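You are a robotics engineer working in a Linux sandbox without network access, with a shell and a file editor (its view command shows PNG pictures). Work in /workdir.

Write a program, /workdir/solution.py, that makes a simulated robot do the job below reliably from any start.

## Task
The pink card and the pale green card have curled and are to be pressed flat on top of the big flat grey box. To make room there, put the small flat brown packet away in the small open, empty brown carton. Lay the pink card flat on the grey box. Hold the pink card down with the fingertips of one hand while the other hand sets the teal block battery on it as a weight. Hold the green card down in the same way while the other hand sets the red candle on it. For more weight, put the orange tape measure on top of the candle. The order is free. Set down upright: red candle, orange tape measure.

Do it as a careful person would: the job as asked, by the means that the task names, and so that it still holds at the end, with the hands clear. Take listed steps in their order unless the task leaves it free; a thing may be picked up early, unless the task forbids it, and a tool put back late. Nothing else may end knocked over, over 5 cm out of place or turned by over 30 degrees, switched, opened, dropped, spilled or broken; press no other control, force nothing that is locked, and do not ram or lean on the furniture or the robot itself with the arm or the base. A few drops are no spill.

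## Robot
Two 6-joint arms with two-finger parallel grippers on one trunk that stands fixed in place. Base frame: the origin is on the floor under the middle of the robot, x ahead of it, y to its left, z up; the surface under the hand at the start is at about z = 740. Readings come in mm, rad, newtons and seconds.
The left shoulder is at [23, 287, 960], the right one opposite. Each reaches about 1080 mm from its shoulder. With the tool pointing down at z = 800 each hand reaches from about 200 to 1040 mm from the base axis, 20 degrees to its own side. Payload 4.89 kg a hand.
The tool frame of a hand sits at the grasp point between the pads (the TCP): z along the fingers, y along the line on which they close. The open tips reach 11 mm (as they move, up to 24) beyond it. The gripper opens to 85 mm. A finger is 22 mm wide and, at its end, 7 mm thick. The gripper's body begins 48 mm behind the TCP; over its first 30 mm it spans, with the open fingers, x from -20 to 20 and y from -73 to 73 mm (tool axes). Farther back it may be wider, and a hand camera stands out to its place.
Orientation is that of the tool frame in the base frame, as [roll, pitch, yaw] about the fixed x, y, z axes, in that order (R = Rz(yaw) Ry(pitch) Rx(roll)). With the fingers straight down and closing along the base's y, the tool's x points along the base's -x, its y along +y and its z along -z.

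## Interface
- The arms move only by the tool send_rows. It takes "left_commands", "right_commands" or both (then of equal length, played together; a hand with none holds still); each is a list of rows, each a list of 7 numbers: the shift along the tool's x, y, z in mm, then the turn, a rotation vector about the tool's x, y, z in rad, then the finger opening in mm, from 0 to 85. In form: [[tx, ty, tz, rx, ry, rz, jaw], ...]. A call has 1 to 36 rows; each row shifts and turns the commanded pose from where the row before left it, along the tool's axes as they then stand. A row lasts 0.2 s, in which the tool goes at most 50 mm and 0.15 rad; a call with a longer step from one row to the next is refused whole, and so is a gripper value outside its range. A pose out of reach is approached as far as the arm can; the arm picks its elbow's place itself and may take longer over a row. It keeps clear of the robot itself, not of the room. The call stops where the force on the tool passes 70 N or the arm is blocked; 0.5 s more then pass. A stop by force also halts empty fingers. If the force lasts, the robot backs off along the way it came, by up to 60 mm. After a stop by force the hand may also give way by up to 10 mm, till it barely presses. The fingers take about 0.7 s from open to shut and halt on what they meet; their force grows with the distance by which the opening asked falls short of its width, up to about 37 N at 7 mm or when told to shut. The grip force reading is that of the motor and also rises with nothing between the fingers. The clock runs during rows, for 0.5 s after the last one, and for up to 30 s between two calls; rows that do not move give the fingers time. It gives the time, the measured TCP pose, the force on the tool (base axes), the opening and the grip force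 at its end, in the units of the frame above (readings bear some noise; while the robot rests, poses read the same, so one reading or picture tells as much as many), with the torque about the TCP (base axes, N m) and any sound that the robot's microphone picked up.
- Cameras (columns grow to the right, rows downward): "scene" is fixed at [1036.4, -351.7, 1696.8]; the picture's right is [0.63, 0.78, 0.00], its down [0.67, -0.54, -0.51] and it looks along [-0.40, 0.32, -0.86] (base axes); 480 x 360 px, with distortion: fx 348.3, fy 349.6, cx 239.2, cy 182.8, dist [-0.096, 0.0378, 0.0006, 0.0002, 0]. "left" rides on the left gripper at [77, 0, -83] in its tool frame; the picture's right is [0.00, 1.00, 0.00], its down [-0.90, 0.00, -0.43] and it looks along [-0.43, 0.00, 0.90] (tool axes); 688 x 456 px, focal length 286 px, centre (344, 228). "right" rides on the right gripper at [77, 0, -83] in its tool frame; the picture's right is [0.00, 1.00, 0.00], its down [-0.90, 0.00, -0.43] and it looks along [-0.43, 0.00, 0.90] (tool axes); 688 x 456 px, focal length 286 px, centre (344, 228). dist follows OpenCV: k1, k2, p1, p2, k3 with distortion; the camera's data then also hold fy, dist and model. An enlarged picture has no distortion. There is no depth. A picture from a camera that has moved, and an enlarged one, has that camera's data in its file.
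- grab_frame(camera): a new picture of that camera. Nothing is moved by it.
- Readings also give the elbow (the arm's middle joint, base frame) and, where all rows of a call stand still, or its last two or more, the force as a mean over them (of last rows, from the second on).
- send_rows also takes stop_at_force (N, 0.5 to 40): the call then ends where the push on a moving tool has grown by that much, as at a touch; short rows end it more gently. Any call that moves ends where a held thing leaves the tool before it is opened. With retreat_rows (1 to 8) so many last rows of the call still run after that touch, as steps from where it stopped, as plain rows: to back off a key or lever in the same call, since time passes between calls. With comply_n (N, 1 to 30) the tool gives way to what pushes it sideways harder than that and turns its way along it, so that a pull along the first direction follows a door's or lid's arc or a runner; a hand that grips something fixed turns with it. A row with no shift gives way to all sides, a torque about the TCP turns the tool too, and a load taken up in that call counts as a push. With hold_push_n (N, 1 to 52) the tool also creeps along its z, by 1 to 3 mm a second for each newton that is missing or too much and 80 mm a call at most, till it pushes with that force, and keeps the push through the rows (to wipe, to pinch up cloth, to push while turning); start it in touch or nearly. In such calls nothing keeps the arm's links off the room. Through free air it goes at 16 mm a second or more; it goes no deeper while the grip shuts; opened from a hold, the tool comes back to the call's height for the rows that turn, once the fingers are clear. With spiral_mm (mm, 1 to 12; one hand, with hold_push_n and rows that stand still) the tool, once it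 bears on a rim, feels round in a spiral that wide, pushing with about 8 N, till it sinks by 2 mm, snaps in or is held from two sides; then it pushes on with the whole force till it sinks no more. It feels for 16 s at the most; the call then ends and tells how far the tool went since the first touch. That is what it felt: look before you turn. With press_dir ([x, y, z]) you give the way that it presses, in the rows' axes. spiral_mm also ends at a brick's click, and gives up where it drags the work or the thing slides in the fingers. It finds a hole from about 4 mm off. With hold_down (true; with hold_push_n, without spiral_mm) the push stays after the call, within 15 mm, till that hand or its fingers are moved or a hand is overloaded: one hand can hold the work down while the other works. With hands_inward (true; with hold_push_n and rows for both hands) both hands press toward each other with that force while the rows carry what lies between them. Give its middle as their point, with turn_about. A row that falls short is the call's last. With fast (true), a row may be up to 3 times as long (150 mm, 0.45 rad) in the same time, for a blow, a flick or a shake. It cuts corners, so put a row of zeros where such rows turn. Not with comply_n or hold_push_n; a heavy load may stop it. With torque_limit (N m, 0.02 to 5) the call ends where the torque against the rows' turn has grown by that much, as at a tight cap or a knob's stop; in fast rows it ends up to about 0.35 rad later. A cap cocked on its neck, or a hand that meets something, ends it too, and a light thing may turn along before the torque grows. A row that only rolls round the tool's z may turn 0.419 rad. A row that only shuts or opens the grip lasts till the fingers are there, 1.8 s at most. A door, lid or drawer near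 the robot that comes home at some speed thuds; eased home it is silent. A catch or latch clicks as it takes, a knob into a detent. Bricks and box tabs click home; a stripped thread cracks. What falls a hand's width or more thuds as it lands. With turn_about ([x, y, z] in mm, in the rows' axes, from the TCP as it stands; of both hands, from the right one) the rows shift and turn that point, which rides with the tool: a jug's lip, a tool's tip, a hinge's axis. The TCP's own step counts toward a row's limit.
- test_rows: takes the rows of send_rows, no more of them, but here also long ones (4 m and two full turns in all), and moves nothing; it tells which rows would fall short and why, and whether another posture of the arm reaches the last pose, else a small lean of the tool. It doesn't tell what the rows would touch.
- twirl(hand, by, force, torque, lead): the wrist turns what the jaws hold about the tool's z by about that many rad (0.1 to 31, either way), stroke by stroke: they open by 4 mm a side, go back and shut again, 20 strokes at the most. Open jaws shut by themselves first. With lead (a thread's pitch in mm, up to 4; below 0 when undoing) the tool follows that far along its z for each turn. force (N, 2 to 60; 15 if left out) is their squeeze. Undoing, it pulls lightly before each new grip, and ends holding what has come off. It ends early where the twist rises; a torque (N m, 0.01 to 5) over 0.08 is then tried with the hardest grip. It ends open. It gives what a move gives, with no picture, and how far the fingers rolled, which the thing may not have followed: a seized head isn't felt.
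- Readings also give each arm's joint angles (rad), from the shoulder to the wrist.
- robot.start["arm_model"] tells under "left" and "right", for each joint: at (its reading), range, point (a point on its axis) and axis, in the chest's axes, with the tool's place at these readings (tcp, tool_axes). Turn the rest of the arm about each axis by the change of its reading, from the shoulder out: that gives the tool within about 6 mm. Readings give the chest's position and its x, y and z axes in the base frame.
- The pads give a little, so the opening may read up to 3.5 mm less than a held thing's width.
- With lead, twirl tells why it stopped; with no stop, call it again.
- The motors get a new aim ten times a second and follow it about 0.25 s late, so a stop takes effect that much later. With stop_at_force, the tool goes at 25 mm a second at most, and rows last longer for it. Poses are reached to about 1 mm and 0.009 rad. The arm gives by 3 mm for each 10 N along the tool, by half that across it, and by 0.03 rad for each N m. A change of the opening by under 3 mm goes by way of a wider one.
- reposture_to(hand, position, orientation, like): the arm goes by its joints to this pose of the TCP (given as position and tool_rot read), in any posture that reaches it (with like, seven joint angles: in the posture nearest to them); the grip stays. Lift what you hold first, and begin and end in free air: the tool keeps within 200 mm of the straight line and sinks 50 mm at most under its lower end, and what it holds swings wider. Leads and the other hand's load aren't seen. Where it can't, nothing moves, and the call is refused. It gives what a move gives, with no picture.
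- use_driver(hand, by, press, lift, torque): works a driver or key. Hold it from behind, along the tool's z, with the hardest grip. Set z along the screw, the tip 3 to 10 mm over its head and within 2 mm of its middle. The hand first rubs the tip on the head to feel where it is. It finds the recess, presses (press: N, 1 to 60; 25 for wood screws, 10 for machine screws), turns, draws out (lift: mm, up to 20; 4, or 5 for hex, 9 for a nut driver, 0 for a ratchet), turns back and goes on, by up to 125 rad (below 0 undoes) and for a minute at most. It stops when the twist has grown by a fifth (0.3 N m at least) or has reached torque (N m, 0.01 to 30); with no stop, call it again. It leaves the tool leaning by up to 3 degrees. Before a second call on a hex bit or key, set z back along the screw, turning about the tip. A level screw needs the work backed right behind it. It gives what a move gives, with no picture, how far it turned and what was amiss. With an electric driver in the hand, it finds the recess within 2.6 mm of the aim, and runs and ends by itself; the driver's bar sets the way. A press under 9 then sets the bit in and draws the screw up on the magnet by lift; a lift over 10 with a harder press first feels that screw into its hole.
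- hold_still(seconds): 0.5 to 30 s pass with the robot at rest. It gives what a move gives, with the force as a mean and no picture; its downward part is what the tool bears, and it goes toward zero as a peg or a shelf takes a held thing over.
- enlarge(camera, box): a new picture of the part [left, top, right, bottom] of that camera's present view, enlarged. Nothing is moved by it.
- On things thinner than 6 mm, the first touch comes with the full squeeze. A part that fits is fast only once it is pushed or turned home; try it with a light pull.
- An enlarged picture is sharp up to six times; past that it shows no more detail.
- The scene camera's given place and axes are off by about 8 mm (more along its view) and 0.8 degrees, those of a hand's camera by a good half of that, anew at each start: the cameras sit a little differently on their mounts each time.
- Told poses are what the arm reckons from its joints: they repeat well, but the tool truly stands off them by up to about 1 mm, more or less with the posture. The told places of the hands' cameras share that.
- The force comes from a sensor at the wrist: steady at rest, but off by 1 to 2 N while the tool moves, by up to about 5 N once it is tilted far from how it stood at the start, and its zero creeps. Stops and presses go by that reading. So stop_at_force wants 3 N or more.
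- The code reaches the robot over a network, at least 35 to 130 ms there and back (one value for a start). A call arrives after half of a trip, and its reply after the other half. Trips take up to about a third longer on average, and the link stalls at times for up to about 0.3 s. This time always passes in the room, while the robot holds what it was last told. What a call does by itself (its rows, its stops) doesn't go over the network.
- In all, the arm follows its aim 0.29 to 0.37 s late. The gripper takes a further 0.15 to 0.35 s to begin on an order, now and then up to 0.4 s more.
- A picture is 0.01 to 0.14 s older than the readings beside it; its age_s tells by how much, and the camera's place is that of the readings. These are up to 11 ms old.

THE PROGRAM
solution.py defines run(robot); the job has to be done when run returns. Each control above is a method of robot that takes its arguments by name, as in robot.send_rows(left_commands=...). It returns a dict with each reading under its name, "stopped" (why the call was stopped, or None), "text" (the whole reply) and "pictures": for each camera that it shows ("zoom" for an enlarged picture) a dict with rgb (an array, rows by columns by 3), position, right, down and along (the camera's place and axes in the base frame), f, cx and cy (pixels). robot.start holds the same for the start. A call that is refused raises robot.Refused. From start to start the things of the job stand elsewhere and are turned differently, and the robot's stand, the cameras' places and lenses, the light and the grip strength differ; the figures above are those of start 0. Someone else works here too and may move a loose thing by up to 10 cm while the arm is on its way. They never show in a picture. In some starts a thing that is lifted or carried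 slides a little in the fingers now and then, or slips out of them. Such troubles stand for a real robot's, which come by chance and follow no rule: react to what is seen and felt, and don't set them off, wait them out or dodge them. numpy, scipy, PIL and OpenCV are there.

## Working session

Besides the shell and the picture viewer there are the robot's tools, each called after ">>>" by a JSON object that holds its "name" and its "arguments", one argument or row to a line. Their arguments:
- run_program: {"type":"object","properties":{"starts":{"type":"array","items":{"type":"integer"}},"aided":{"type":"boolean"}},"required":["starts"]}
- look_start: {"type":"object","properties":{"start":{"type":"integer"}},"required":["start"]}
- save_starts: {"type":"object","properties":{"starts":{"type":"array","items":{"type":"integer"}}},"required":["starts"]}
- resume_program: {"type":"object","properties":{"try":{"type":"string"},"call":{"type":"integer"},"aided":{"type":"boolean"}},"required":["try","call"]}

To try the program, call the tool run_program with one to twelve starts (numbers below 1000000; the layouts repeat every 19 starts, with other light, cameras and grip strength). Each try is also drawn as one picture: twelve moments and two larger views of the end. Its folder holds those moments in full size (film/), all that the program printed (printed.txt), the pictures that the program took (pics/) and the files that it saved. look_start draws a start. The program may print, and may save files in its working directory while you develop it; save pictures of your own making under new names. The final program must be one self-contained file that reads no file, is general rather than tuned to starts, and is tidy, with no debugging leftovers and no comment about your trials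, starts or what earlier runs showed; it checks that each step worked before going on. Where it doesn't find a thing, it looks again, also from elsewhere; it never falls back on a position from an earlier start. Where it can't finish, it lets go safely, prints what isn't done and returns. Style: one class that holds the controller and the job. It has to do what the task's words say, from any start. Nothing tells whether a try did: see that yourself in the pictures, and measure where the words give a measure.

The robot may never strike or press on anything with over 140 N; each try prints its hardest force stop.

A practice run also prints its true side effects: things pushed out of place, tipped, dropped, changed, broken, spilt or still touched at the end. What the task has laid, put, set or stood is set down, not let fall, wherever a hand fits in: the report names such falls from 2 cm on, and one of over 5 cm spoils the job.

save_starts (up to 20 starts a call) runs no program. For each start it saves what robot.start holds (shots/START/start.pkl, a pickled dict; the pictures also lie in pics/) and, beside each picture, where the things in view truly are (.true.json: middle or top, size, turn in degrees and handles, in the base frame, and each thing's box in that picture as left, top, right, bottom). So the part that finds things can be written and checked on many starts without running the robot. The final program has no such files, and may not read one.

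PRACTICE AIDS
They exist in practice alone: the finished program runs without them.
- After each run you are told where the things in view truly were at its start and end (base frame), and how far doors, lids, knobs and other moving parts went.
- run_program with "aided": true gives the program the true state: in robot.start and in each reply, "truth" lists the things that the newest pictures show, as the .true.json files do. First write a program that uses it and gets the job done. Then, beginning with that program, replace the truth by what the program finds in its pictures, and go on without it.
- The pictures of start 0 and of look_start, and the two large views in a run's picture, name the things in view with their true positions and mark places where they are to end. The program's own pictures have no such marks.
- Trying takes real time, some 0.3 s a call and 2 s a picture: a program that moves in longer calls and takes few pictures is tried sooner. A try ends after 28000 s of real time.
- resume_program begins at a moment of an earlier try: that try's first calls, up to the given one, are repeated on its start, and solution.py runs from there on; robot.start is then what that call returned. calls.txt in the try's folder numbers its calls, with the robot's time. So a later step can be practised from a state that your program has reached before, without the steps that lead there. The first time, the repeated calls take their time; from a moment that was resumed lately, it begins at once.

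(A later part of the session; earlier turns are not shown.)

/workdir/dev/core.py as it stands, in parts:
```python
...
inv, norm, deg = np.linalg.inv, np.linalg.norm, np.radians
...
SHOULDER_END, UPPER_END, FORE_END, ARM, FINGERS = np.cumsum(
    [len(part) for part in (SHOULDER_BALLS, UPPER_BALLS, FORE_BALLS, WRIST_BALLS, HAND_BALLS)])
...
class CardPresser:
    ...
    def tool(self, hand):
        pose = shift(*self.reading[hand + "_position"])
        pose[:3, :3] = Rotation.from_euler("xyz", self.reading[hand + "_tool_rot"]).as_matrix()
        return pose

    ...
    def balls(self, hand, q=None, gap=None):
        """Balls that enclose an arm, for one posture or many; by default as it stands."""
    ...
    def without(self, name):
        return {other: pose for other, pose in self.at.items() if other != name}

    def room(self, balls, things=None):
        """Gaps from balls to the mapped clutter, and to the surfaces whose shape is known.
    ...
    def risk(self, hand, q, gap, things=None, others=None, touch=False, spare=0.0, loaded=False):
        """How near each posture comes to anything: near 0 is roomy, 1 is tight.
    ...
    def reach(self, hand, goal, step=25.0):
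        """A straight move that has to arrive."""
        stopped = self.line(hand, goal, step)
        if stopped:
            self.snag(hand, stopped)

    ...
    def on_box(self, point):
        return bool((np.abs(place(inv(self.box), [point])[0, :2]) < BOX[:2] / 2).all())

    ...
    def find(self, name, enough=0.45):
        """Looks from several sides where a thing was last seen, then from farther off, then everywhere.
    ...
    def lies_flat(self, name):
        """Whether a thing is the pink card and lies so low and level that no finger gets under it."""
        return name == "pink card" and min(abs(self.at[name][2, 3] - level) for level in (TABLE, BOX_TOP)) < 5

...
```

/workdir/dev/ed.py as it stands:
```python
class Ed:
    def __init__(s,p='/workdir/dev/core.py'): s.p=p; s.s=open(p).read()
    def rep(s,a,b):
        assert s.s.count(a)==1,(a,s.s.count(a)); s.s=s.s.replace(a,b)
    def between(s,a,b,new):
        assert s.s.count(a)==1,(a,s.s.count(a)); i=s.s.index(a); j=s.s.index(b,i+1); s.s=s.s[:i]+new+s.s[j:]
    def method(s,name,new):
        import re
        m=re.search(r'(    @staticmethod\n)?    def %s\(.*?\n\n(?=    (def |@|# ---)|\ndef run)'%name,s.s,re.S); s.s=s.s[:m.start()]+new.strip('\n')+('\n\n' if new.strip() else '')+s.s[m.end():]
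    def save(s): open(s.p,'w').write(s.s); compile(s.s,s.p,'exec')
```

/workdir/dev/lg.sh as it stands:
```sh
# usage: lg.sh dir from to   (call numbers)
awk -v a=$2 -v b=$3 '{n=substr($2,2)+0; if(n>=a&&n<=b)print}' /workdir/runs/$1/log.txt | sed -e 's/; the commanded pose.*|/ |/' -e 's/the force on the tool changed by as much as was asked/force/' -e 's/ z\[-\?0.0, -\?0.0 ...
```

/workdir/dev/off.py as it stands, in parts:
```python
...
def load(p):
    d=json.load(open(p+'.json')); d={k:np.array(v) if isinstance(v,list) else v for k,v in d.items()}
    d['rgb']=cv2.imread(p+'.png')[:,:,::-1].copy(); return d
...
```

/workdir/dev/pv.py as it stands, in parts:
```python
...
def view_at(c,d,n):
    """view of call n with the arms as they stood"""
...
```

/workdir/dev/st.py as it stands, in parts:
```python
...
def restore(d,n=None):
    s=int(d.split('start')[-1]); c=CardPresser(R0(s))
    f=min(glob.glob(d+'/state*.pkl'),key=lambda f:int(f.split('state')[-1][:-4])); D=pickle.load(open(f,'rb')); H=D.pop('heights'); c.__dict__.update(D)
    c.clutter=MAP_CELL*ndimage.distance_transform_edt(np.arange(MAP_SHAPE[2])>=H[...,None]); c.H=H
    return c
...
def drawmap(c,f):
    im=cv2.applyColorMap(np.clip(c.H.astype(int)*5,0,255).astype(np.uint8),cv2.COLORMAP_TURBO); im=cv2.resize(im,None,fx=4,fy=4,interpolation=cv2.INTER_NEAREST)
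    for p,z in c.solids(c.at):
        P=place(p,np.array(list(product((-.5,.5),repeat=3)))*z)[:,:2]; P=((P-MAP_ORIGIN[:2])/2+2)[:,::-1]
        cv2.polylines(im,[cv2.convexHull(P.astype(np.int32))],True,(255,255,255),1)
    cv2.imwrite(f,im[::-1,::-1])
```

View /workdir/dev/a.png

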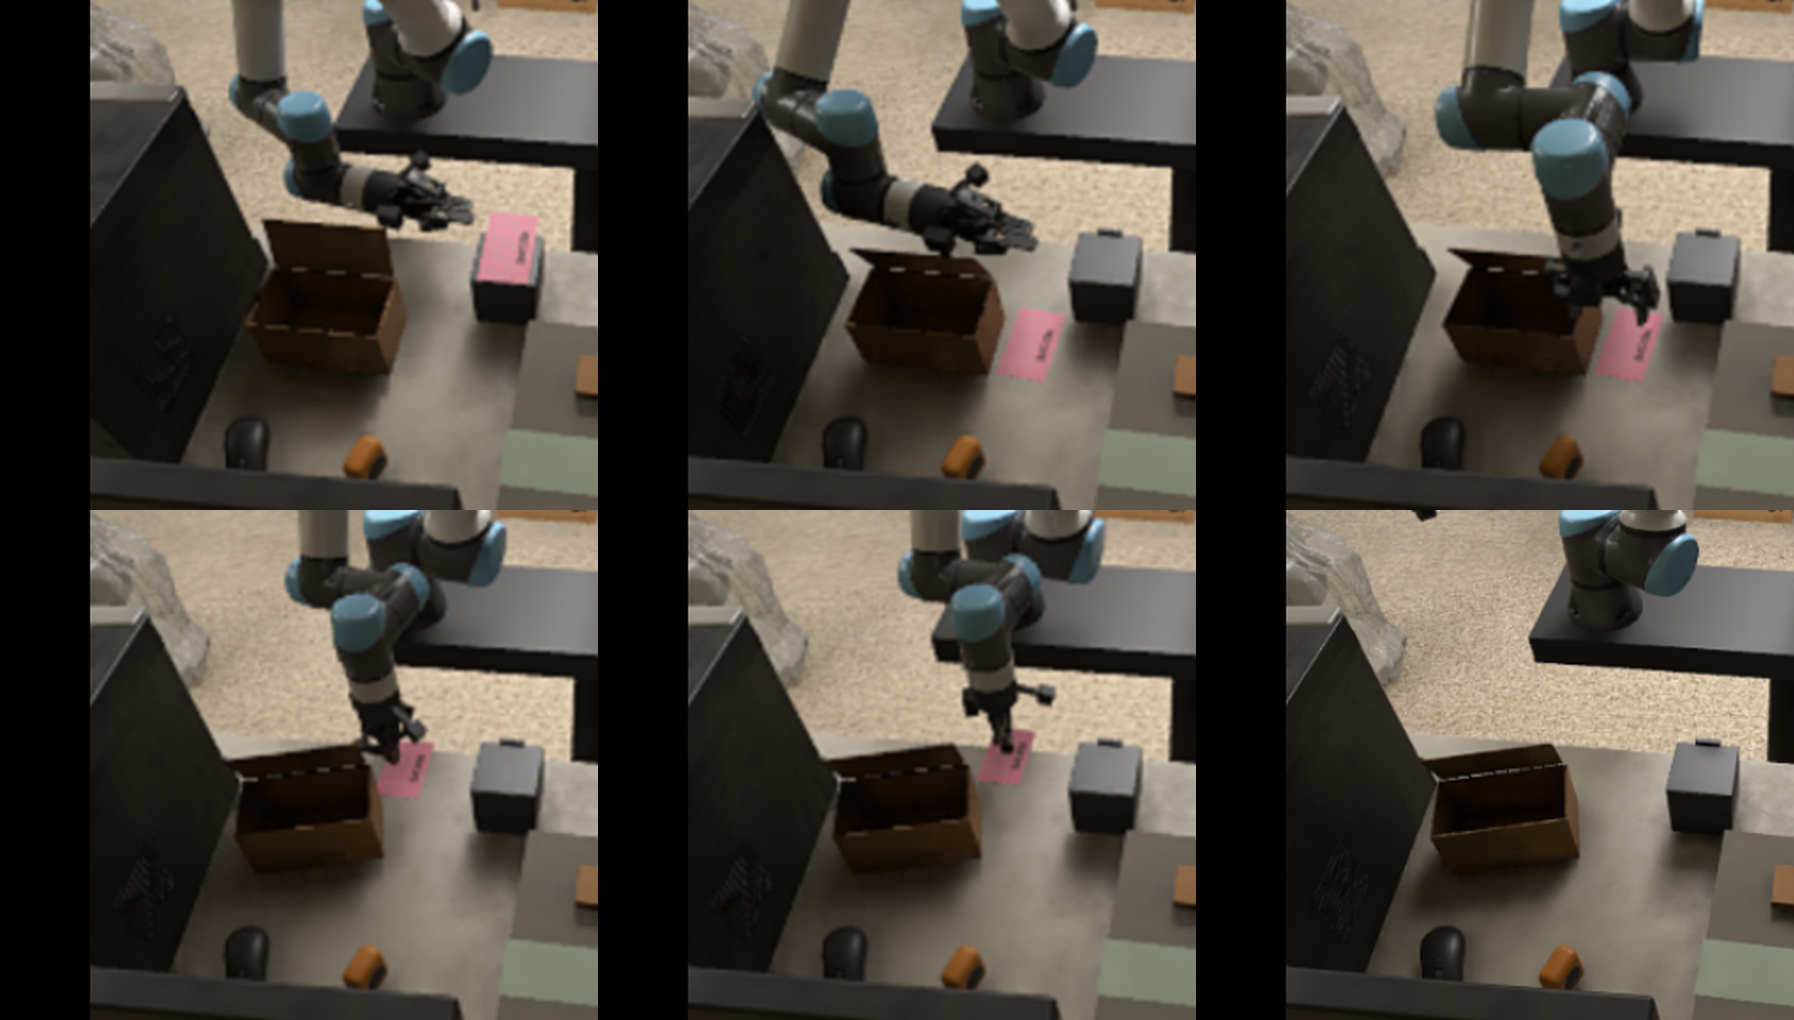

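```bash
cd /workdir/dev; bash lg.sh 017_start107 115 142 200; sed -n '/^13[2-6] /p' ../runs/017_start107/texts.txt | sed -e 's/left_position.*right_position/right_position/' | cut -c1-900
```

```text
#115 =travel left <[806.9, 411, 886.9] y-150 z[0.44, 0.25, -0.86]> gap 0.0 q[-0.1 0.91 0.86 -0.88 -1.78 -2.77]
#117 =track candle True <[795.3, 399.2, 775] y0> [0.79]
#120 stop: stopped in row 8 (left hand): force | []
#120 =touch_down -0.28 left <[805.7, 411, 836.3] y-150 z[0.44, 0.25, -0.86]> gap 0.0
#121 =hold_down left <[776.9, 381.7, 836.4] y-150 z[0.43, 0.25, -0.87]> gap 0.0
#122 find candle
#122 make_way left [[0.63 1.07 0.75 2.22 1.4 2.76]]
#125 =travel right <[712.4, 277.5, 887.1] y60 z[0.21, 0.36, -0.91]> gap 85.0 q[0.63 1.07 0.74 2.22 1.4 2.76]
#126 =track candle True <[767.5, 369, 775] y0> [0.40]
#127 =travel right <[767.4, 314.6, 900.6] y-90 z[0, 0.71, -0.7]> gap 85.0 q[ 0.52 1.34 0.32 2.13 0.91 -0.88]
#128 =track candle True <[766.1, 368.8, 775] y0> [0.76]
#129 =travel right <[736.5, 316.5, 856.6] y-120 z[0.35, 0.61, -0.71]> gap 85.0 q[ 0.62 1.18 0.82 2.73 1.28 -0.31]
#131 =track candle True <[765, 370, 775] y0> [0.59]
#131 =settle 1.57
#134 =set_jaw 45.00 right <[762.9, 366, 808.2] y-120 z[0.36, 0.62, -0.7]> gap 59.5
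#135 make_way right A
#137 =travel left <[658.8, -45.5, 906.6] y31 z[-0.55, -0.34, -0.76]> gap 0.0 q[ 0.32 0.94 0.82 1.26 1.06 -2.41]
#139 =track green card True <[605.1, -53.9, 830.5] y6> [0.36]
#139 =settle 1.36
#142 stop: stopped in row 9 (left hand): force | []
#142 =touch_down -0.32 left <[658.8, -44.9, 856.4] y31 z[-0.55, -0.33, -0.77]> gap 0.0
132 send_rows {} time: 299.6 right_position: [735.5, 318.4, 856.5] right_tool_rot: [-3.138, 0.787, -2.093] right_force: [0.4, 0.5, 0.8] right_moment: [-0.12, 0.06, -0.01] right_finger_gap: 85.2 right_finger_force: 0.0 right_joint angles: [0.625, 1.18, 0.0, 0.819, 2.738, 1.278, -0.309] right_elbow: [375.0, -184.8, 1122.1] right joints allow a turn about the tool's z of: [3.316, -2.618] chest position: [0.0, -0.1, 960.0] chest axes: [[1.0, 0.0, 0.0], [0.0, 1.0, 0.0], [0.0, 0.0, 1.0]]
133 send_rows {'stop_at_force': 7} time: 303.6 right_position: [763.1, 365.7, 808.4] right_tool_rot: [-3.133, 0.792, -2.089] right_force: [0.2, 0.7, 1.1] right_moment: [-0.19, 0.06, -0.04] right_finger_gap: 85.2 right_finger_force: 0.1 right_joint angles: [0.651, 1.468, 0.0, 0.346, 2.567, 1.295, -0.29] right_elbow: [392.0, -159.0, 1004.2] right joints allow a turn about the tool's z of: [3.316, -2.618] the right forearm leant on something, up to 22 N chest position: [-0.8, -0.1, 960.2] chest axes: [[1.0, 0.0, 0.0007], [0.0, 1.0, 0.0002], [-0.0007, -0.0002, 1.0]]
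134 send_rows {} time: 305.1 right_position: [762.9, 366.0, 808.2] right_tool_rot: [-3.136, 0.793, -2.091] right_force: [-0.3, 1.7, 1.9] right_mean force: [-0.3, 0.8, 1.19] right_moment: [-0.19, 0.02, -0.09] right_finger_gap: 59.5 right_finger_force: 32.9 right_joint angles: [0.651, 1.47, 0.0, 0.342, 2.564, 1.295, -0.288] right_elbow: [392.0, -158.1, 1003.0] right joints allow a turn about the tool's z of: [3.316, -2.618] the right forearm leant on something, up to 24 N chest position: [-0.7, -0.1, 960.2] chest axes: [[1.0, 0.0, 0.0006], [0.0, 1.0, 0.0002], [-0.0006, -0.0002, 1.0]]
135 send_rows {} time: 306.9 right_position: [762.8, 365.5, 850.0] right_tool_rot: [-3.141, 0.778, -2.094] right_force: [0.7, 0.7, -1.3] right_moment: [-0.16, 0.1, 0.0] right_finger_gap: 59.5 right_finger_force: 32.5 right_joint angles: [0.651, 1.405, 0.0, 0.358, 2.501, 1.297, -0.29] right_elbow: [389.0, -161.0, 1030.0] right joints allow a turn about the tool's z of: [3.316, -2.618] the right forearm leant on something, up to 20 N chest position: [-0.2, -0.0, 960.0] chest axes: [[1.0, 0.0, -0.0001], [0.0, 1.0, 0.0], [0.0001, 0.0, 1.0]]
136 send_rows {} time: 312.3 right_position: [672.6, 285.6, 851.2] right_tool_rot: [3.137, 0.769, -2.892] right_force: [1.1, 0.0, -3.0] right_moment: [-0.01, 0.03, 0.02] right_finger_gap: 59.5 right_finger_force: 32.4 right_joint angles: [0.806, 1.08, 0.0, 1.023, 2.793, 1.943, 0.421] right_elbow: [314.0, -145.2, 1160.0] right joints allow a turn about the tool's z of: [2.618, -3.491] chest position: [-0.2, -0.0, 960.0] chest axes: [[1.0, 0.0, 0.0], [0.0, 1.0, 0.0], [0.0, 0.0, 1.0]]
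```

```bash
cd /workdir/dev; cat st.py; cat pv.py | head -60
```

```text
from off import *
def restore(d,n=None):
    s=int(d.split('start')[-1]); c=CardPresser(R0(s))
    f=min(glob.glob(d+'/state*.pkl'),key=lambda f:int(f.split('state')[-1][:-4])); D=pickle.load(open(f,'rb')); H=D.pop('heights'); c.__dict__.update(D)
    c.clutter=MAP_CELL*ndimage.distance_transform_edt(np.arange(MAP_SHAPE[2])>=H[...,None]); c.H=H
    return c
def why(c,hand,pose,gap,things=None,touch=False):
    out=[]
    for f in (1,-1):
        q=c.solve(hand,pose,f)
        if not np.isfinite(q).all(): out.append('unreach'); continue
        low,high=c.limits[hand].T
        b=c.balls(hand,q,gap); m=b[7:-PADS if touch else None]; cl,kn=c.room(m,things)
        size=np.clip(m[:,3],4,45); t1=(size/8-cl)/(6+size/3); t2=(np.minimum(.75*size-4.5,10)-kn)/(.6+size/4)
        out.append('q%s slack %.2f risk %.2f clutter#%d %.0f@%s known#%d %.0f@%s'%(q,np.minimum(q-low,high-q).min(),c.risk(hand,q[None],gap,things,touch=touch)[0],t1.argmax()+7-ARM,cl[t1.argmax()],m[t1.argmax()].round(),t2.argmax()+7-ARM,kn[t2.argmax()],m[t2.argmax()].round()))
    return out
def explain(c,hand,ways,gap,things,top=3,touch=False):
    for f in (1,-1):
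        q=c.solve(hand,ways,f); low,high=c.limits[hand].T
        ok=np.flatnonzero(np.isfinite(q).all((0,2))&(np.minimum(q-low,high-q).min((0,2))>0.05))
        if not len(ok): print(hand,f,'none in reach'); continue
        r=np.array([c.risk(hand,s[ok],gap,things,touch=touch) for s in q])
        for j in np.argsort(r.max(0))[:top]:
            i=ok[j]; k=r[:,j].argmax(); z=ways[k,i][:3,2]
            print(hand,f,i,'t%.0f y%.0f'%(np.degrees(np.arccos(min(1,-z[2]))),np.degrees(np.arctan2(z[1],z[0]))),'cu' if ways[k,i][2,0]>0 else '  ','step',k,why(c,hand,ways[k,i],gap,things,touch)[f<0])
def drawmap(c,f):
    im=cv2.applyColorMap(np.clip(c.H.astype(int)*5,0,255).astype(np.uint8),cv2.COLORMAP_TURBO); im=cv2.resize(im,None,fx=4,fy=4,interpolation=cv2.INTER_NEAREST)
    for p,z in c.solids(c.at):
        P=place(p,np.array(list(product((-.5,.5),repeat=3)))*z)[:,:2]; P=((P-MAP_ORIGIN[:2])/2+2)[:,::-1]
        cv2.polylines(im,[cv2.convexHull(P.astype(np.int32))],True,(255,255,255),1)
    cv2.imwrite(f,im[::-1,::-1])
from st import *
import re
def pics(d):
    N=[int(l.split()[0]) for l in open(d+'/calls.txt') if 'grab_frame' in l]
    for r in [int(l.split()[1][1:]) for l in open(d+'/log.txt') if '!!' in l and 'Refused(' in l]: N=[n+(n>=r) for n in N]
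    return dict(zip(N,files(d)[2:]))
def view_at(c,d,n):
    """view of call n with the arms as they stood"""
    last=None
    for l in open(d+'/texts.txt'):
        if int(l.split()[0])<n and 'left_position' in l: last=l
    for h in SIDE:
        for k in ('position','tool_rot','joint angles'): c.reading[h+'_'+k]=json.loads(re.search(h+'_'+k+r': (\[[^]]*\])',last)[1])
        c.reading[h+'_finger_gap']=float(re.search(h+r'_finger_gap: ([-\d.]+)',last)[1])
    f=pics(d)[n]; return c.as_view(f.split('_')[-1],load(f))
def draw(c,v,name,poses,size=260,zoom=1.5):
    im=v['rgb'][:,:,::-1].copy(); im=np.clip(im*1.3,0,255).astype(np.uint8); im[v['free']==0]=im[v['free']==0]//2+(60,0,0)
    im=cv2.resize(im,None,fx=zoom,fy=zoom)
    for b in c.blobs(v,name): cv2.polylines(im,[((b+.5)*zoom).astype(np.int32)],True,(255,255,0),1)
    for p,col in zip(poses,((0,255,0),(255,0,255),(255,255,255))):
        cv2.polylines(im,[cv2.convexHull(((c.project(v,place(p,corners(name)))[0]+.5)*zoom).astype(np.int32))],True,col,1)
    m=c.project(v,poses[0][:3,3])[0]*zoom; im=cv2.copyMakeBorder(im,400,400,400,400,0); x,y=np.clip((m+400-size/2).astype(int),0,np.array(im.shape[1::-1])-size)
    return im[y:y+size,x:x+size]
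def sheet(ims,cols,f='a.png'):
    ims=ims+[ims[0]*0]*(-len(ims)%cols); cv2.imwrite(f,np.vstack([np.hstack(ims[i:i+cols]) for i in range(0,len(ims),cols)]))
def P(x,y,z,yaw): return shift(x,y,z)@turn(2,deg(yaw))
if __name__=='__main__':
    ims=[]
    for s,n,name,p in [(30,45,'packet',P(863,193,839,-94)),(30,44,'packet',P(863,193,839,-94)),(30,51,'packet',P(863,193,839,-94)),(31,144,'tape measure',P(566,-199,774,-72)),(31,150,'tape measure',P(566,-199,774,-72)),(33,137,'tape measure',P(705,-577,774,75)),(35,210,'tape measure',P(692,147,990,72)),(35,211,'tape measure',P(692,147,990,72))]:
        d='../runs/008_start%d'%s; c=restore(d); ims.append(draw(c,view_at(c,d,n),name,[p],330))
    sheet(ims,4)
```

```bash
cd /workdir/dev; export OMP_NUM_THREADS=1; cat > q107.py <<'E'
from pv import *
d='../runs/017_start107'; c=restore(d); v=view_at(c,d,138)
q=np.array([0.651,1.468,0.346,2.567,1.295,-0.29])
b=c.balls('right',q,85.)
cl,kn=c.room(b,c.without('candle'))
for i in range(SHOULDER_END,FINGERS): print(i,'FORE' if UPPER_END<=i<FORE_END else '',b[i].round(),cl[i].round(),kn[i].round())
print(c.box[:3,3],c.at.keys())
print(c.risk('right',q[None],85.,c.without('candle')))
drawmap(c,'b.png')
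E
python q107.py; bash lg.sh 017_start107 33 34 600; ls ../runs/017_start107/film
```

```text
5  [  32. -268.  967.   50.] 201.0 177.0
6  [  88. -225.  974.   50.] 184.0 184.0
7  [ 144. -182.  982.   50.] 175.0 192.0
8  [ 200. -140.  989.   50.] 173.0 199.0
9  [256. -97. 996.  50.] 125.0 206.0
10  [ 305.  -44. 1004.   64.] 83.0 200.0
11  [ 354. -108. 1004.   60.] 63.0 204.0
12 FORE [ 392. -158. 1004.   60.] 63.0 96.0
13 FORE [ 435. -125.  990.   55.] 60.0 195.0
14 FORE [479. -92. 977.  54.] 55.0 183.0
15 FORE [522. -59. 963.  53.] 52.0 60.0
16 FORE [565. -27. 950.  52.] 65.0 70.0
17 FORE [608.   6. 936.  51.] 94.0 43.0
18 FORE [651.  39. 923.  50.] 135.0 25.0
19 FORE [706.  57. 909.  46.] 182.0 15.0
20 FORE [681.  91. 909.  45.] 184.0 16.0
21 FORE [650. 130. 909.  43.] 169.0 23.0
22  [607. 165. 897.  46.] 120.0 21.0
23  [644. 193. 940.  44.] 124.0 69.0
24  [669. 206. 990.  46.] 114.0 204.0
25  [687. 236. 957.  44.] 95.0 173.0
26  [703. 265. 924.  44.] 80.0 88.0
27  [720. 293. 892.  44.] 66.0 108.0
28  [751. 311. 861.  24.] 89.0 97.0
29  [720. 329. 861.  24.] 55.0 97.0
30  [706. 268. 846.  14.] 109.0 84.0
31  [700. 259. 815.  23.] 104.0 52.0
[666.62  16.67 830.  ] dict_keys(['packet', 'pink card', 'green card', 'battery', 'candle', 'tape measure'])
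[0.86]
#33 understand 20v
#33 =understand packet<[662.3, 75.6, 839] y7> pink card<[435.5, -98.1, 857] y1 z[0.06, 0.04, 1]> green card<[603.5, -52.3, 830.5] y6> battery<[420.2, 359.7, 748.5] y92> candle<[768.6, 355.8, 775] y0> tape measure<[565.6, -196.5, 774] y110> box<[666.6, 16.7, 830] y96> carton<[562, -362, 840] y90>
#33 work_on packet . 0
#33 stow_packet
#33 take packet .
#34 =travel right <[610.5, 71.4, 900.9] y-173 z[0.34, 0.04, -0.94]> gap 85.0 q[0.6 0.59 1.56 2.46 1.73 0.45]
00_0s.png
01_18s.png
02_63s.png
03_82s.png
04_105s.png
05_125s.png
06_173s.png
07_208s.png
08_280s.png
09_339s.png
10_399s.png
11_446s.png
```

```bash
cd /workdir/dev; grep -n "battery\|pink card" ../runs/017_start107/log.txt | cut -c1-150 | tail -22; sed -n '/^13[3] /p' ../runs/017_start107/texts.txt | cut -c1-500; cat ../runs/017_start107/printed.txt; ls ../runs/017_start107; python - <<'E'
from PIL import Image
import glob
fs=sorted(glob.glob('../runs/017_start107/film/*.png'))
ims=[Image.open(fs[i]) for i in (7,8,9,11)]
w,h=ims[0].size
o=Image.new('RGB',(w*2,h*2))
for i,im in enumerate(ims): o.paste(im,(i%2*w,i//2*h))
o.save('a.png')
E
```

```text
3:  21.9 #33  =understand packet<[662.3, 75.6, 839.0] y7 z[0.0, 0.0, 1.0]> pink card<[435.5, -98.1, 857.0] y1 z[0.06, 0.04, 1.0]> green card<[603.5, -
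19:  76.0 #48  work_on pink card . 0
21:  76.0 #48    find pink card
24:  78.6 #50     =track pink card True <[436.6, -98.7, 860.1] y-0 z[0.09, -0.06, 0.99]> [0.40]
27:  82.2 #52     =track pink card True <[433.8, -99.5, 854.8] y-0 z[0.1, -0.04, 0.99]> [0.69]
28:  82.2 #52    take pink card . .
33:  99.6 #56      =track pink card True <[438.8, -104.7, 858.4] y1 z[0.11, 0.03, 0.99]> [0.37]
34:  99.6 #56      =track pink card True <[434.3, -100.2, 852.8] y-1 z[0.14, -0.05, 0.99]> [0.83]
46: 126.1 #69    find pink card
50: 139.7 #73     =track pink card True <[672.1, 74.3, 831.0] y21 z[0.0, 0.0, 1.0]> [0.36]
51: 139.7 #73  work_on battery . 0
52: 139.7 #73   weight_card battery
53: 139.7 #73    take battery .
55: 156.2 #77      =track battery True <[420.5, 359.2, 748.5] y90 z[0.0, 0.0, 1.0]> [0.96]
59: 168.9 #84     =track pink card True <[670.7, 76.5, 831.0] y21 z[0.0, 0.0, 1.0]> [0.32]
71: 196.7 #100   =track battery True <[680.3, 80.3, 840.3] y21 z[0.0, 0.0, 1.0]> [0.63]
72: 196.7 #100   =track pink card True <[671.6, 76.0, 831.0] y21 z[0.0, 0.0, 1.0]> [0.56]
178: 440.0 #195  =track pink card True <[672.0, 74.6, 831.0] y21 z[0.0, 0.0, 1.0]> [0.37]
179: 440.0 #195  =track battery True <[685.4, 87.6, 840.3] y23 z[0.0, 0.0, 1.0]> [0.63]
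133 send_rows {'stop_at_force': 7} time: 303.6 left_position: [480.2, 470.2, 1261.1] left_tool_rot: [-3.14, 0.0, -1.543] left_force: [0.1, 0.3, 0.9] left_moment: [-0.05, 0.03, 0.01] left_finger_gap: 0.0 left_finger_force: 26.7 left_joint angles: [-0.442, 0.325, 0.0, 0.88, 4.348, -1.571, -1.984] left_elbow: [186.2, 472.1, 1363.0] right_position: [763.1, 365.7, 808.4] right_tool_rot: [-3.133, 0.792, -2.089] right_force: [0.2, 0.7, 1.1] right_moment: [-0.19, 0.06, -0.04] right_finger_gap: 85.2 righ
there is no clear way to do the next step
the tape measure slipped out of the fingers
The job is done.
calls.txt
film
film.png
log.txt
pics
printed.txt
solution.py
state33.pkl
texts.txt
```

```bash
cd /workdir/dev; export OMP_NUM_THREADS=1; cat truth.py | head -20; python - <<'E'
import json,glob
for f in glob.glob('../shots/9/**/*.true.json',recursive=True)+glob.glob('../pics/*9*true.json')[:0]:
    t=json.load(open(f)); t=t['things'] if isinstance(t,dict) else t
    for x in t:
        if 'tower' in x['name']: print(f,x)
E
for r in 010_start46:112 010_start49:118 008_start30:167 008_start30:244 006_start8:193 006_start11:125; do d=${r%:*}; n=${r#*:}; echo $r; sed -n "/^$n /p" ../runs/$d/texts.txt | grep -o "\(left\|right\)_\(position\|joint angles\): \[[^]]*\]" | tr '\n' ' '; echo; done
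```

```text
import json,pickle,glob
def truth(s):
    T={}
    for c in ['scene','left','right']:
        try: d=json.load(open(f'/workdir/shots/{s}/pics/000_{c}.true.json'))
        except Exception as e: continue
        for t in d['things']: T.setdefault(t['name'],t)
    return T
def start(s): return pickle.load(open(f'/workdir/shots/{s}/start.pkl','rb'))
if __name__=='__main__':
    for s in range(19):
        T=truth(s); d=start(s)
        print('==',s,d['left_position'],d['left_tool_rot'],d['right_position'],d['right_tool_rot'],d['chest position'],d['pictures']['scene']['position'])
        for n in sorted(T):
            t=T[n]
            if 'moves' in t and 'carton' not in n and 'tin' not in n: continue
            print('   ',n,t.get('centre',t.get('top')),t.get('size',''),t.get('yaw',''),t.get('tilt',''),t.get('foot_top_z',''),t.get('now',''))
010_start46:112
left_position: [814.1, 778.9, 838.2] left_joint angles: [-0.48, 0.955, 0.0, 1.466, 3.255, 2.014, -2.779] right_position: [736.8, 274.5, 914.5] right_joint angles: [0.792, 1.159, 0.0, 0.728, 2.578, 2.133, -2.576] 
010_start49:118
left_position: [783.1, 347.5, 818.7] left_joint angles: [0.084, 0.97, 0.0, 0.995, 1.58, 2.098, -0.859] right_position: [815.9, 119.4, 874.8] right_joint angles: [0.426, 0.965, 0.0, 1.148, 2.784, 1.388, -0.229] 
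008_start30:167
left_position: [782.3, 346.4, 819.4] left_joint angles: [0.084, 0.972, 0.0, 0.988, 1.567, 2.096, -0.855] right_position: [815.5, 121.2, 874.8] right_joint angles: [0.431, 0.969, 0.0, 1.143, 2.78, 1.395, -0.22] 
008_start30:244
left_position: [769.1, 355.3, 808.6] left_joint angles: [0.068, 0.983, 0.0, 0.995, -0.728, -2.084, 0.822] right_position: [674.2, -270.7, 1299.3] right_joint angles: [-0.003, 0.274, 0.0, 0.901, 1.339, 1.494, -0.431] 
006_start8:193
left_position: [754.6, 806.2, 836.8] left_joint angles: [-0.412, 1.028, 0.0, 1.182, 2.316, 2.618, -1.698] right_position: [746.7, 270.5, 969.0] right_joint angles: [0.782, 1.117, 0.0, 0.677, 2.505, 2.131, -2.594] 
006_start11:125
left_position: [808.8, 444.9, 806.1] left_joint angles: [-0.171, 1.054, 0.0, 0.785, -0.929, -1.7, -2.819] right_position: [792.3, 115.8, 875.5] right_joint angles: [0.48, 0.925, 0.0, 1.237, 2.859, 1.555, -0.012] 
```

```bash
cd /workdir/dev; bash lg.sh 018_start2 44 130 170 | grep -v "=travel\|find pink" | head -70
```

```text
#44 =set_jaw -15.00 left <[412.5, -11.5, 861.2] y60 z[0.86, -0.51, -0.08]> gap 2.3
#45 make_way right
#49 =set_jaw 30 left <[413.3, 128.4, 941.6] y60 z[0.86, -0.51, -0.07]> gap 29.9
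#50 !! take RuntimeError('harness: card let go') 
#50 work_on pink card . 1
#52 =track pink card True <[450.9, 120.4, 741] y-10> [0.37]
#54 =track pink card True <[451.1, 120.1, 741] y-10> [0.77]
#56 =track pink card True <[451.1, 120.4, 741] y-11> [1.17]
#56 lay_card
#56 make_way left [[0.69 0.59 1.46 2.05 1.57 0.69]]
#59 =track pink card True <[450.2, 121, 741] y-10> [0.40]
#61 =track pink card True <[450.7, 120.7, 741] y-10> [0.78]
#61 take pink card . .
#61 drag pink card .
#64 =track pink card True <[450.5, 121.2, 741] y-10> [0.39]
#67 stop: stopped in row 9 (right hand): force | []
#67 =touch_down 0.14 right <[452.7, 125.1, 768.5] y-120 z[0.13, 0.22, -0.97]> gap 0.0
#68 =hold_down right <[393.9, 125.3, 767.9] y-120 z[0.13, 0.22, -0.97]> gap 0.0
#69 make_way right [[ 0.44 0.17 2.08 2.26 1.57 -0.09]]
#72 =track pink card True <[397.5, 121.9, 741] y-10> [0.39]
#74 =track pink card True <[398.6, 122.2, 741] y-10> [0.77]
#77 =track pink card True <[398.7, 121.7, 741] y-10> [0.40]
#77 =track pink card True <[450.7, 120.6, 741] y170> [0.68]
#80 =track pink card True <[398.4, 122.3, 741] y169> [0.40]
#82 =track pink card True <[397.1, 121.7, 741] y170> [0.39]
#84 =track pink card True <[398, 121.9, 741] y170> [0.77]
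#87 =track pink card True <[398.4, 122.5, 741] y169> [0.32]
#87 =track pink card True <[398.1, 122.1, 741] y170> [1.10]
#90 =track pink card True <[398.5, 121.5, 741] y170> [0.38]
#90 =track pink card True <[398.3, 122, 741] y170> [1.48]
#93 =set_jaw -15.00 left <[338.3, 82.6, 753.2] y170 z[0.16, 0.88, -0.45]> gap 3.5
#94 stop: None | ['heard: thud']
#95 =set_jaw 15.00 left <[338.9, 84.9, 861.9] y170 z[0.16, 0.87, -0.46]> gap 14.8
#95 !! take RuntimeError('the pink card slipped out of the fingers') 
#95 work_on pink card . 2
#95 make_way right [[ 0.44 0.19 2.07 2.25 1.57 -0.09]]
#98 =track pink card False <[398, 118.8, 741] y0> [-0.00]
#100 =track pink card False <[398, 118.8, 741] y0> [-0.00]
#102 =track pink card False <[398, 118.8, 741] y0> [-0.00]
#104 =track pink card False <[398, 118.8, 741] y0> [-0.00]
#104 look_round
```

View /workdir/runs/018_start2/film.png

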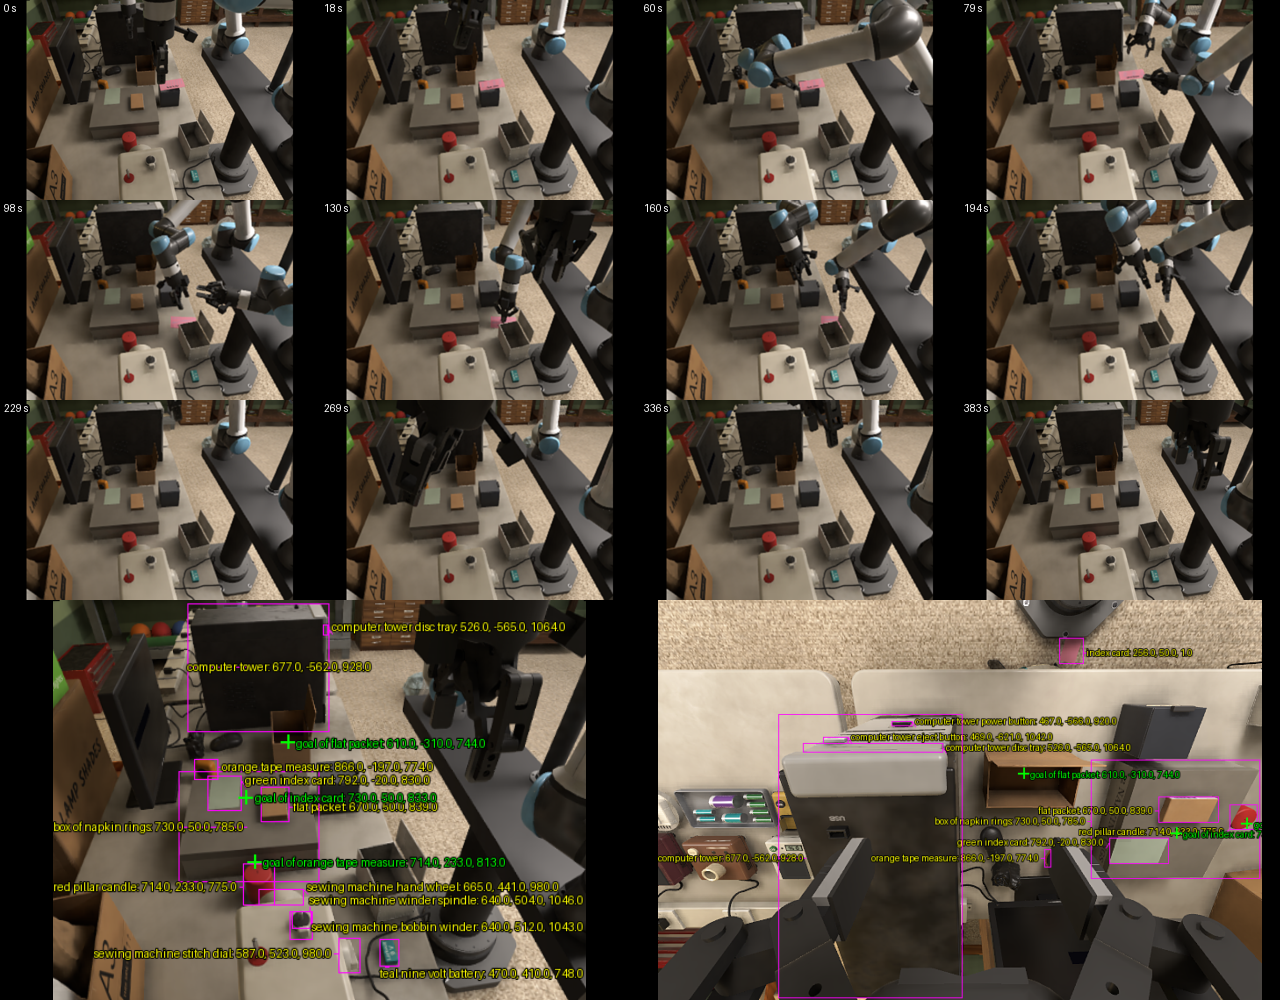

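```bash
cd /workdir/dev; bash lg.sh 018_start3 44 130 150 | grep -v "=travel\|find pink" | head -50; for s in 1 12; do grep -B6 -A1 "fell short" ../runs/018_start$s/log.txt | cut -c1-190 | sed -e 's/ F\[[^]]*\]//' | head -24; done
```

```text
#44 =set_jaw -15.00 left <[363.2, -11.1, 862] y65 z[0.9, -0.43, -0.08]> gap 2.6
#45 make_way right
#49 =set_jaw 30 left <[621.2, -11.9, 942.4] y65 z[0.9, -0.43, -0.08]> gap 30.1
#50 !! take RuntimeError('harness: card let go') 
#50 work_on pink card . 1
#52 =track pink card True <[697.7, -54.2, 831] y2> [0.17]
#52 make_way left [[0.47 0.78 0.93 1.5 1.96 2.08]]
#56 =track pink card False <[697.7, -54.2, 831] y2> [0.00]
#58 =track pink card False <[697.7, -54.2, 831] y2> [0.00]
#60 =track pink card False <[697.7, -54.2, 831] y2> [0.00]
#60 look_round
#92 lay_card
#94 =track pink card True <[696.8, -54.4, 831] y-178> [0.14]
#94 make_way right [[ 0.34 0.64 1.27 2.06 1.16 -1.2 ]]
#97 =track pink card True <[697.9, -55.4, 831] y3> [0.21]
#99 =track pink card True <[700.5, -55.3, 831] y3> [0.23]
#101 =track pink card True <[699.8, -55.1, 831] y3> [0.28]
#101 drag pink card .
#101 !! drag RuntimeError('there is no clear way to do the next step') 
#101 work_on pink card . 2
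#101 make_way left [[ 0.4 0.61 1.19 1.8 1.57 -1.69]]
#104 =track pink card False <[699.8, -55.1, 831] y3> [0.00]
#104 make_way right [[ 0.33 0.64 1.26 2.06 1.16 -1.2 ]]
#107 =track pink card True <[700.9, -54.9, 831] y2> [0.15]
#109 =track pink card True <[700.8, -55.3, 831] y3> [0.19]
#111 =track pink card False <[700.8, -55.3, 831] y3> [0.00]
#111 look_round
 153.0 #70      =watch right
 153.0 #71      =track pink card True <[316.5, -274.6, 741.0] y0 z[0.0, 0.0, 1.0]> [0.34]
 154.8 #72       =travel right <[230.1, -224.8, 835.2] y-30 z[0.36, -0.2, -0.91]> gap 84.7 q[ 0.7   0.18  2.29 -0.51 -1.97  1.2 ]
 154.8 #72      =watch right
 154.8 #73      =track pink card True <[316.5, -274.8, 741.0] y0 z[0.0, 0.0, 1.0]> [0.73]
 154.8 #73      make_way right A
 162.2 #74       !! make_way RuntimeError('the right arm did not arrive: it fell short') 
 162.2 #74  work_on pink card . 2
--
 214.1 #90     =travel left <[243.3, -193.6, 772.7] y20 z[0.31, -0.84, -0.46]> gap 25.2 q[ 0.99  0.62  1.98  0.54 -1.37  1.47]
 218.8 #91       =travel right <[535.4, -273.8, 890.1] y-180 z[-0.71, -0.0, -0.7]> gap 84.7 q[0.02 0.58 1.47 1.26 1.56 0.01]
 218.8 #91      =watch right
 218.8 #92      =track pink card True <[316.2, -275.1, 741.0] y0 z[0.0, 0.0, 1.0]> [0.40]
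 218.8 #92      =track pink card True <[316.1, -274.2, 741.0] y0 z[0.0, 0.0, 1.0]> [1.20]
 218.8 #92     =settle 0.26
 221.1 #94     !! take RuntimeError('the left arm did not arrive: it fell short') 
 221.1 #94  work_on pink card . 3
  71.0 #40      =watch left
  71.0 #41      =track pink card True <[435.2, -96.7, 855.8] y-0 z[0.12, 0.01, 0.99]> [0.40]
  71.0 #41      =track pink card True <[436.5, -99.4, 853.3] y0 z[0.1, 0.02, 0.99]> [1.15]
  71.0 #41     =settle 0.34
  76.1 #44     =set_jaw -15.00 right <[360.5, -131.3, 861.0] y101 z[0.98, 0.18, -0.09]> gap 2.3
  77.8 #45     make_way left
  84.5 #48     !! take RuntimeError('the right arm did not arrive: it fell short') 
  84.5 #48  work_on pink card . 1
```

View /workdir/runs/018_start3/film.png

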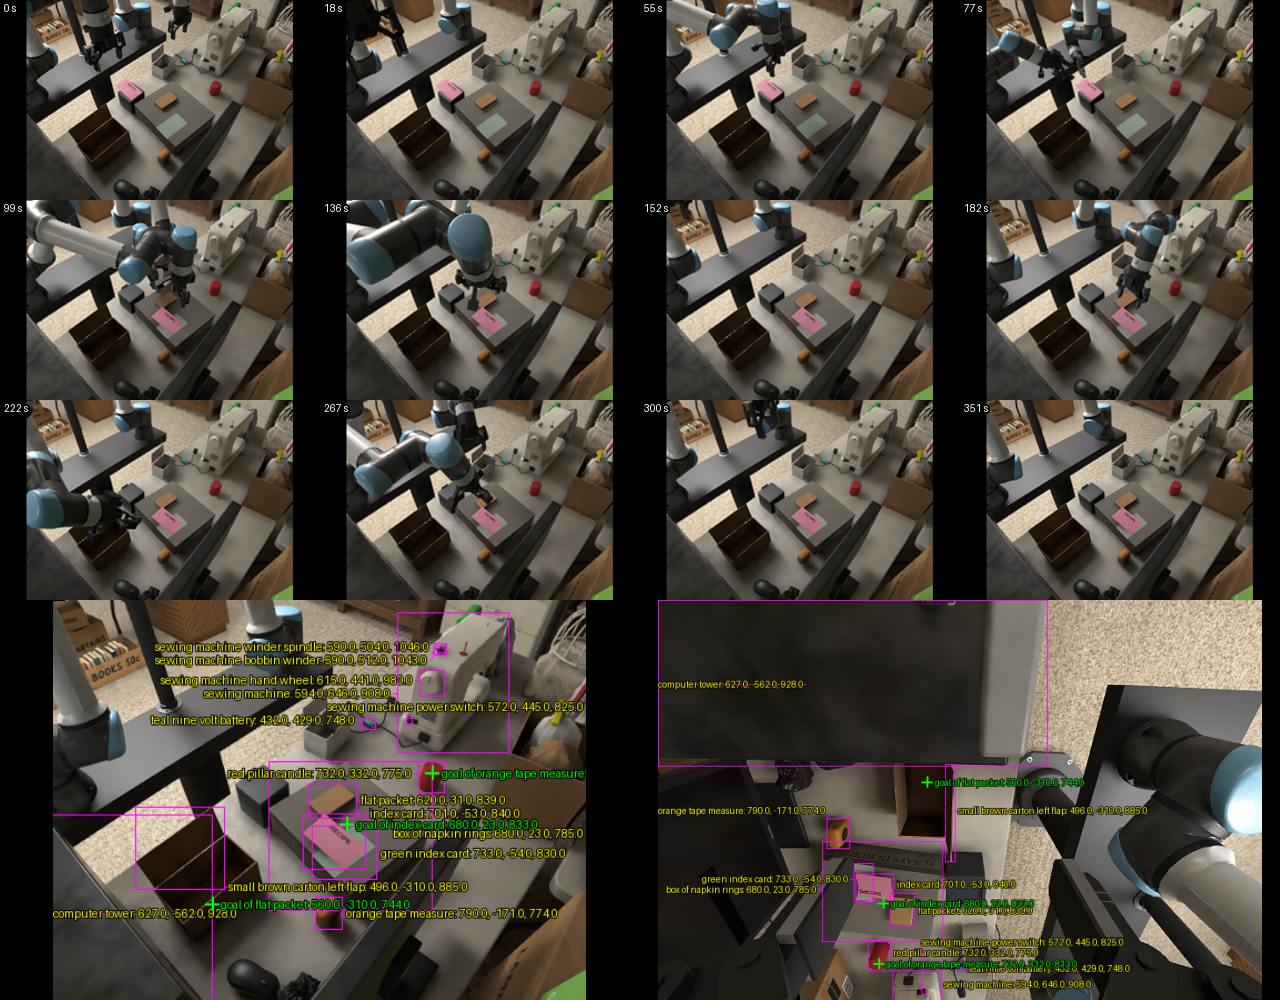

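```bash
cd /workdir/dev; export OMP_NUM_THREADS=1; python - <<'E'
from ed import Ed
e=Ed()
e.rep('''FORE_BALLS = ([(0, -7, 0, 60)] + [(0, -7, z, 56 - z / 56) for z in range(56, 350, 56)]
              + [(0, 12, 392, 46), (0, -30, 392, 45), (0, -80, 392, 43)])
''','''FORE_BALLS = [(0, -7, z, 60) for z in range(0, 393, 56)] + [(0, 12, 392, 46), (0, -30, 392, 45), (0, -80, 392, 43)]
''')
e.rep('balls[:, UPPER_END:FORE_END - 3]).min(1) - 18','balls[:, UPPER_END:FORE_END - 4]).min(1) - 10')
e.rep('''            views += self.find(name)
            if self.lies_flat(name) and self.on_box(self.at[name][:3, 3]):
''','''            found = self.find(name)
            if not self.lies_flat(name):
                views += found
            elif self.on_box(self.at[name][:3, 3]):
''')
e.rep('''        self.done.discard(name)
        self.origin[name] = self.at.pop(name)
        self.held[hand] = (name, grasp @ inv(grip) @ self.tool(hand))
        self.reach(hand, lifted, 12.0)
''','''        step = 4.0 if self.lies_flat(name) else 12.0
        self.done.discard(name)
        self.origin[name] = self.at.pop(name)
        self.held[hand] = (name, grasp @ inv(grip) @ self.tool(hand))
        self.reach(hand, lifted, step)
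''')
e.rep('''self.at = {name: known[name] for name in self.done if name in known}''','''self.at = {name: known[name] for name in ("green card", *self.done) if name in known}''')
e.save()
E
cat all.sh; cat carry2.py; grep -n "moving = " core.py
```

```text
cd /workdir/dev; export OMP_NUM_THREADS=1
(python3 fake.py 0 1 2 3 4 5 6 7 8 9 > o1.txt 2>&1 & SRC=11 python3 fake.py 10 11 12 13 14 15 16 17 18 > o2.txt 2>&1; wait; cat o1.txt o2.txt | grep -v "job is done")
from fake import *
class D(Dry):
    def follow(s,hand,way):
        if s.held[hand]:
            name,g=s.held[hand]; q=s.sample(hand,way,20.)[1:]; s.rep[name[:3]]=s.rep.get(name[:3],0)+len(q)
        super().follow(hand,way)
import io,contextlib
tot=0
for n in sys.argv[1:]:
    r=Fake(int(n)); c=D(r); c.n=int(n); c.rep={}; t=time.time()
    with contextlib.redirect_stdout(io.StringIO()) as o: c.do_job()
    tot+=np.array(list(c.rep.values()))
    print(n,'cpu%.0f rt%.0f'%(time.time()-t,r.t),list(c.rep.values()),r.worst[:2],r.arms[0],list(r.lg.values())[2:],min(r.gaps.values()),r.fr,' '.join(x for x in r.log if 'D' in x or 'SURV' in x),o.getvalue().replace('The job is done.\n',''),flush=True)
print(tot)
325:        moving = balls[:, SHOULDER_END + 2:]
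```

```bash
cd /workdir/dev; export OMP_NUM_THREADS=1; (python3 carry2.py 0 1 2 3 4 5 6 7 8 9 > o1.txt 2>&1 & SRC=11 python3 carry2.py 10 11 12 13 14 15 16 17 18 > o2.txt 2>&1; wait; cat o1.txt o2.txt); echo; cat h0.3.txt
```

```text
0 cpu47 rt238 [29, 16, 30, 46, 17] (24, 'sew') 21 [18, 14, 158] 19 -17  
1 cpu45 rt213 [22, 27, 28, 31, 22] (16, 'sew') 25 [25, 13, 163] 19 14  
2 cpu29 rt238 [37, 12, 36, 65, 16] (31, 'tin') 32 [18, 10, 197] 11 19  
3 cpu41 rt228 [33, 11, 28, 53, 15] (30, 'tin') 22 [16, 12, 38] 15 19  
4 cpu50 rt231 [21, 29, 27, 40, 19] (19, 'sew') 31 [21, 13, 162] 19 7  
5 cpu80 rt232 [24, 17, 32, 26, 18] (11, 'tow') 28 [20, 11, 126] 9 19 R(t7 y97 D1.3) 
6 cpu32 rt237 [28, 16, 30, 28, 15] (10, 'sew') 32 [28, 14, 134] 22 19  
7 cpu64 rt235 [35, 18, 40, 11, 22] (17, 'sew') 18 [19, 14, 164] 19 20  
8 cpu53 rt274 [36, 16, 30, 31, 18] (8, 'tow') 20 [19, 7, 162] 22 -2 PARKD D[ 0. -0.  1.] L(t38 y-109 D2.2) R(t50 y-14 cu D2.2) 
9 cpu27 rt236 [38, 47, 23, 46, 18] (25, 'tin') 30 [19, 14, 170] 16 -54  
[303 209 304 377 180]
10 cpu34 rt242 [42, 11, 31, 65, 29] (24, 'sew') 22 [16, 18, 180] 13 19  
11 cpu40 rt310 [35, 22, 38, 50, 58] (2, 'sew') 21 [22, 21, 184] 12 19 PARKD D[ 0. -0.  1.] 
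12 cpu30 rt221 [27, 14, 24, 39, 16] (8, 'sew') 28 [16, 13, 124] 17 20  
13 cpu20 rt241 [42, 15, 32, 75, 31] (31, 'tin') 23 [16, 13, 164] 27 19  
14 cpu51 rt232 [36, 21, 35, 43, 22] (13, 'sew') 29 [19, 19, 44] 22 -12  
15 cpu31 rt222 [28, 15, 32, 39, 20] (20, 'sew') 33 [18, 15, 163] 19 -20  
16 cpu36 rt248 [46, 23, 41, 32, 21] (28, 'tin') 26 [21, 21, 100] 13 19  
17 cpu84 rt222 [30, 11, 28, 61, 14] (28, 'tin') 25 [18, 12, 130] 19 20  
18 cpu36 rt220 [28, 15, 35, 47, 17] (20, 'sew') 33 [18, 14, 47] 19 -19  
[314 147 296 451 228]

0 cpu65 rt267 [29, 16, 73, 45, 16] (31, 'tin') 21 [22, 17, 163] 19 -70  
1 cpu107 rt227 [22, 27, 28, 47, 23] (24, 'sew') 31 [29, 14, 163] 19 14  
2 cpu36 rt230 [37, 11, 27, 32, 15] (29, 'tin') 28 [17, 10, 166] 13 19  
3 cpu58 rt222 [33, 11, 25, 52, 15] (13, 'sew') 25 [25, 12, 38] 12 19  
4 cpu68 rt223 [21, 28, 27, 34, 21] (23, 'sew') 35 [20, 11, 162] 19 7  
5 cpu99 rt233 [24, 17, 32, 37, 14] (11, 'tow') 28 [25, 15, 45] 19 20 R(t7 y97 D1.3) 
6 cpu105 rt230 [27, 18, 30, 41, 15] (10, 'sew') 32 [28, 13, 135] 19 20  
7 cpu51 rt267 [35, 18, 87, 26, 21] (30, 'tin') 26 [23, 20, 55] 18 -131  
8 cpu29 rt257 [36, 16, 35, 68, 16] (8, 'tow') 13 [18, 11, 162] 22 0 L(t52 y97 cu D1.3) R(t50 y-9 cu D1.3) L(t52 y-114 cu D1.3) 
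9 cpu106 rt272 [38, 15, 58, 34, 17] (31, 'tin') 21 [23, 23, 45] 16 -69  
[302 177 422 416 173]
10 cpu84 rt247 [42, 11, 31, 58, 17] (24, 'sew') 22 [16, 17, 163] 13 19  
11 cpu52 rt296 [35, 24, 37, 42, 53] (2, 'sew') 20 [20, 21, 185] 12 19 PARKD D[-0. -0.  1.] 
12 cpu41 rt244 [27, 14, 63, 36, 16] (8, 'sew') 30 [18, 15, 127] 18 -68  
13 cpu33 rt256 [42, 14, 35, 43, 26] (30, 'tin') 18 [21, 11, 162] 27 19  
14 cpu96 rt246 [36, 21, 77, 32, 22] (13, 'sew') 32 [21, 19, 185] 22 -68  
15 cpu52 rt269 [28, 15, 71, 126, 21] (16, 'sew') 31 [21, 13, 55] 19 -68  
16 cpu42 rt247 [46, 23, 41, 31, 21] (27, 'tin') 35 [21, 20, 100] 13 19  
17 cpu86 rt223 [30, 11, 30, 41, 15] (26, 'sew') 29 [20, 12, 48] 19 19  
18 cpu86 rt243 [28, 15, 57, 35, 17] (27, 'sew') 26 [20, 13, 151] 19 -70  
[314 148 442 444 208]
```

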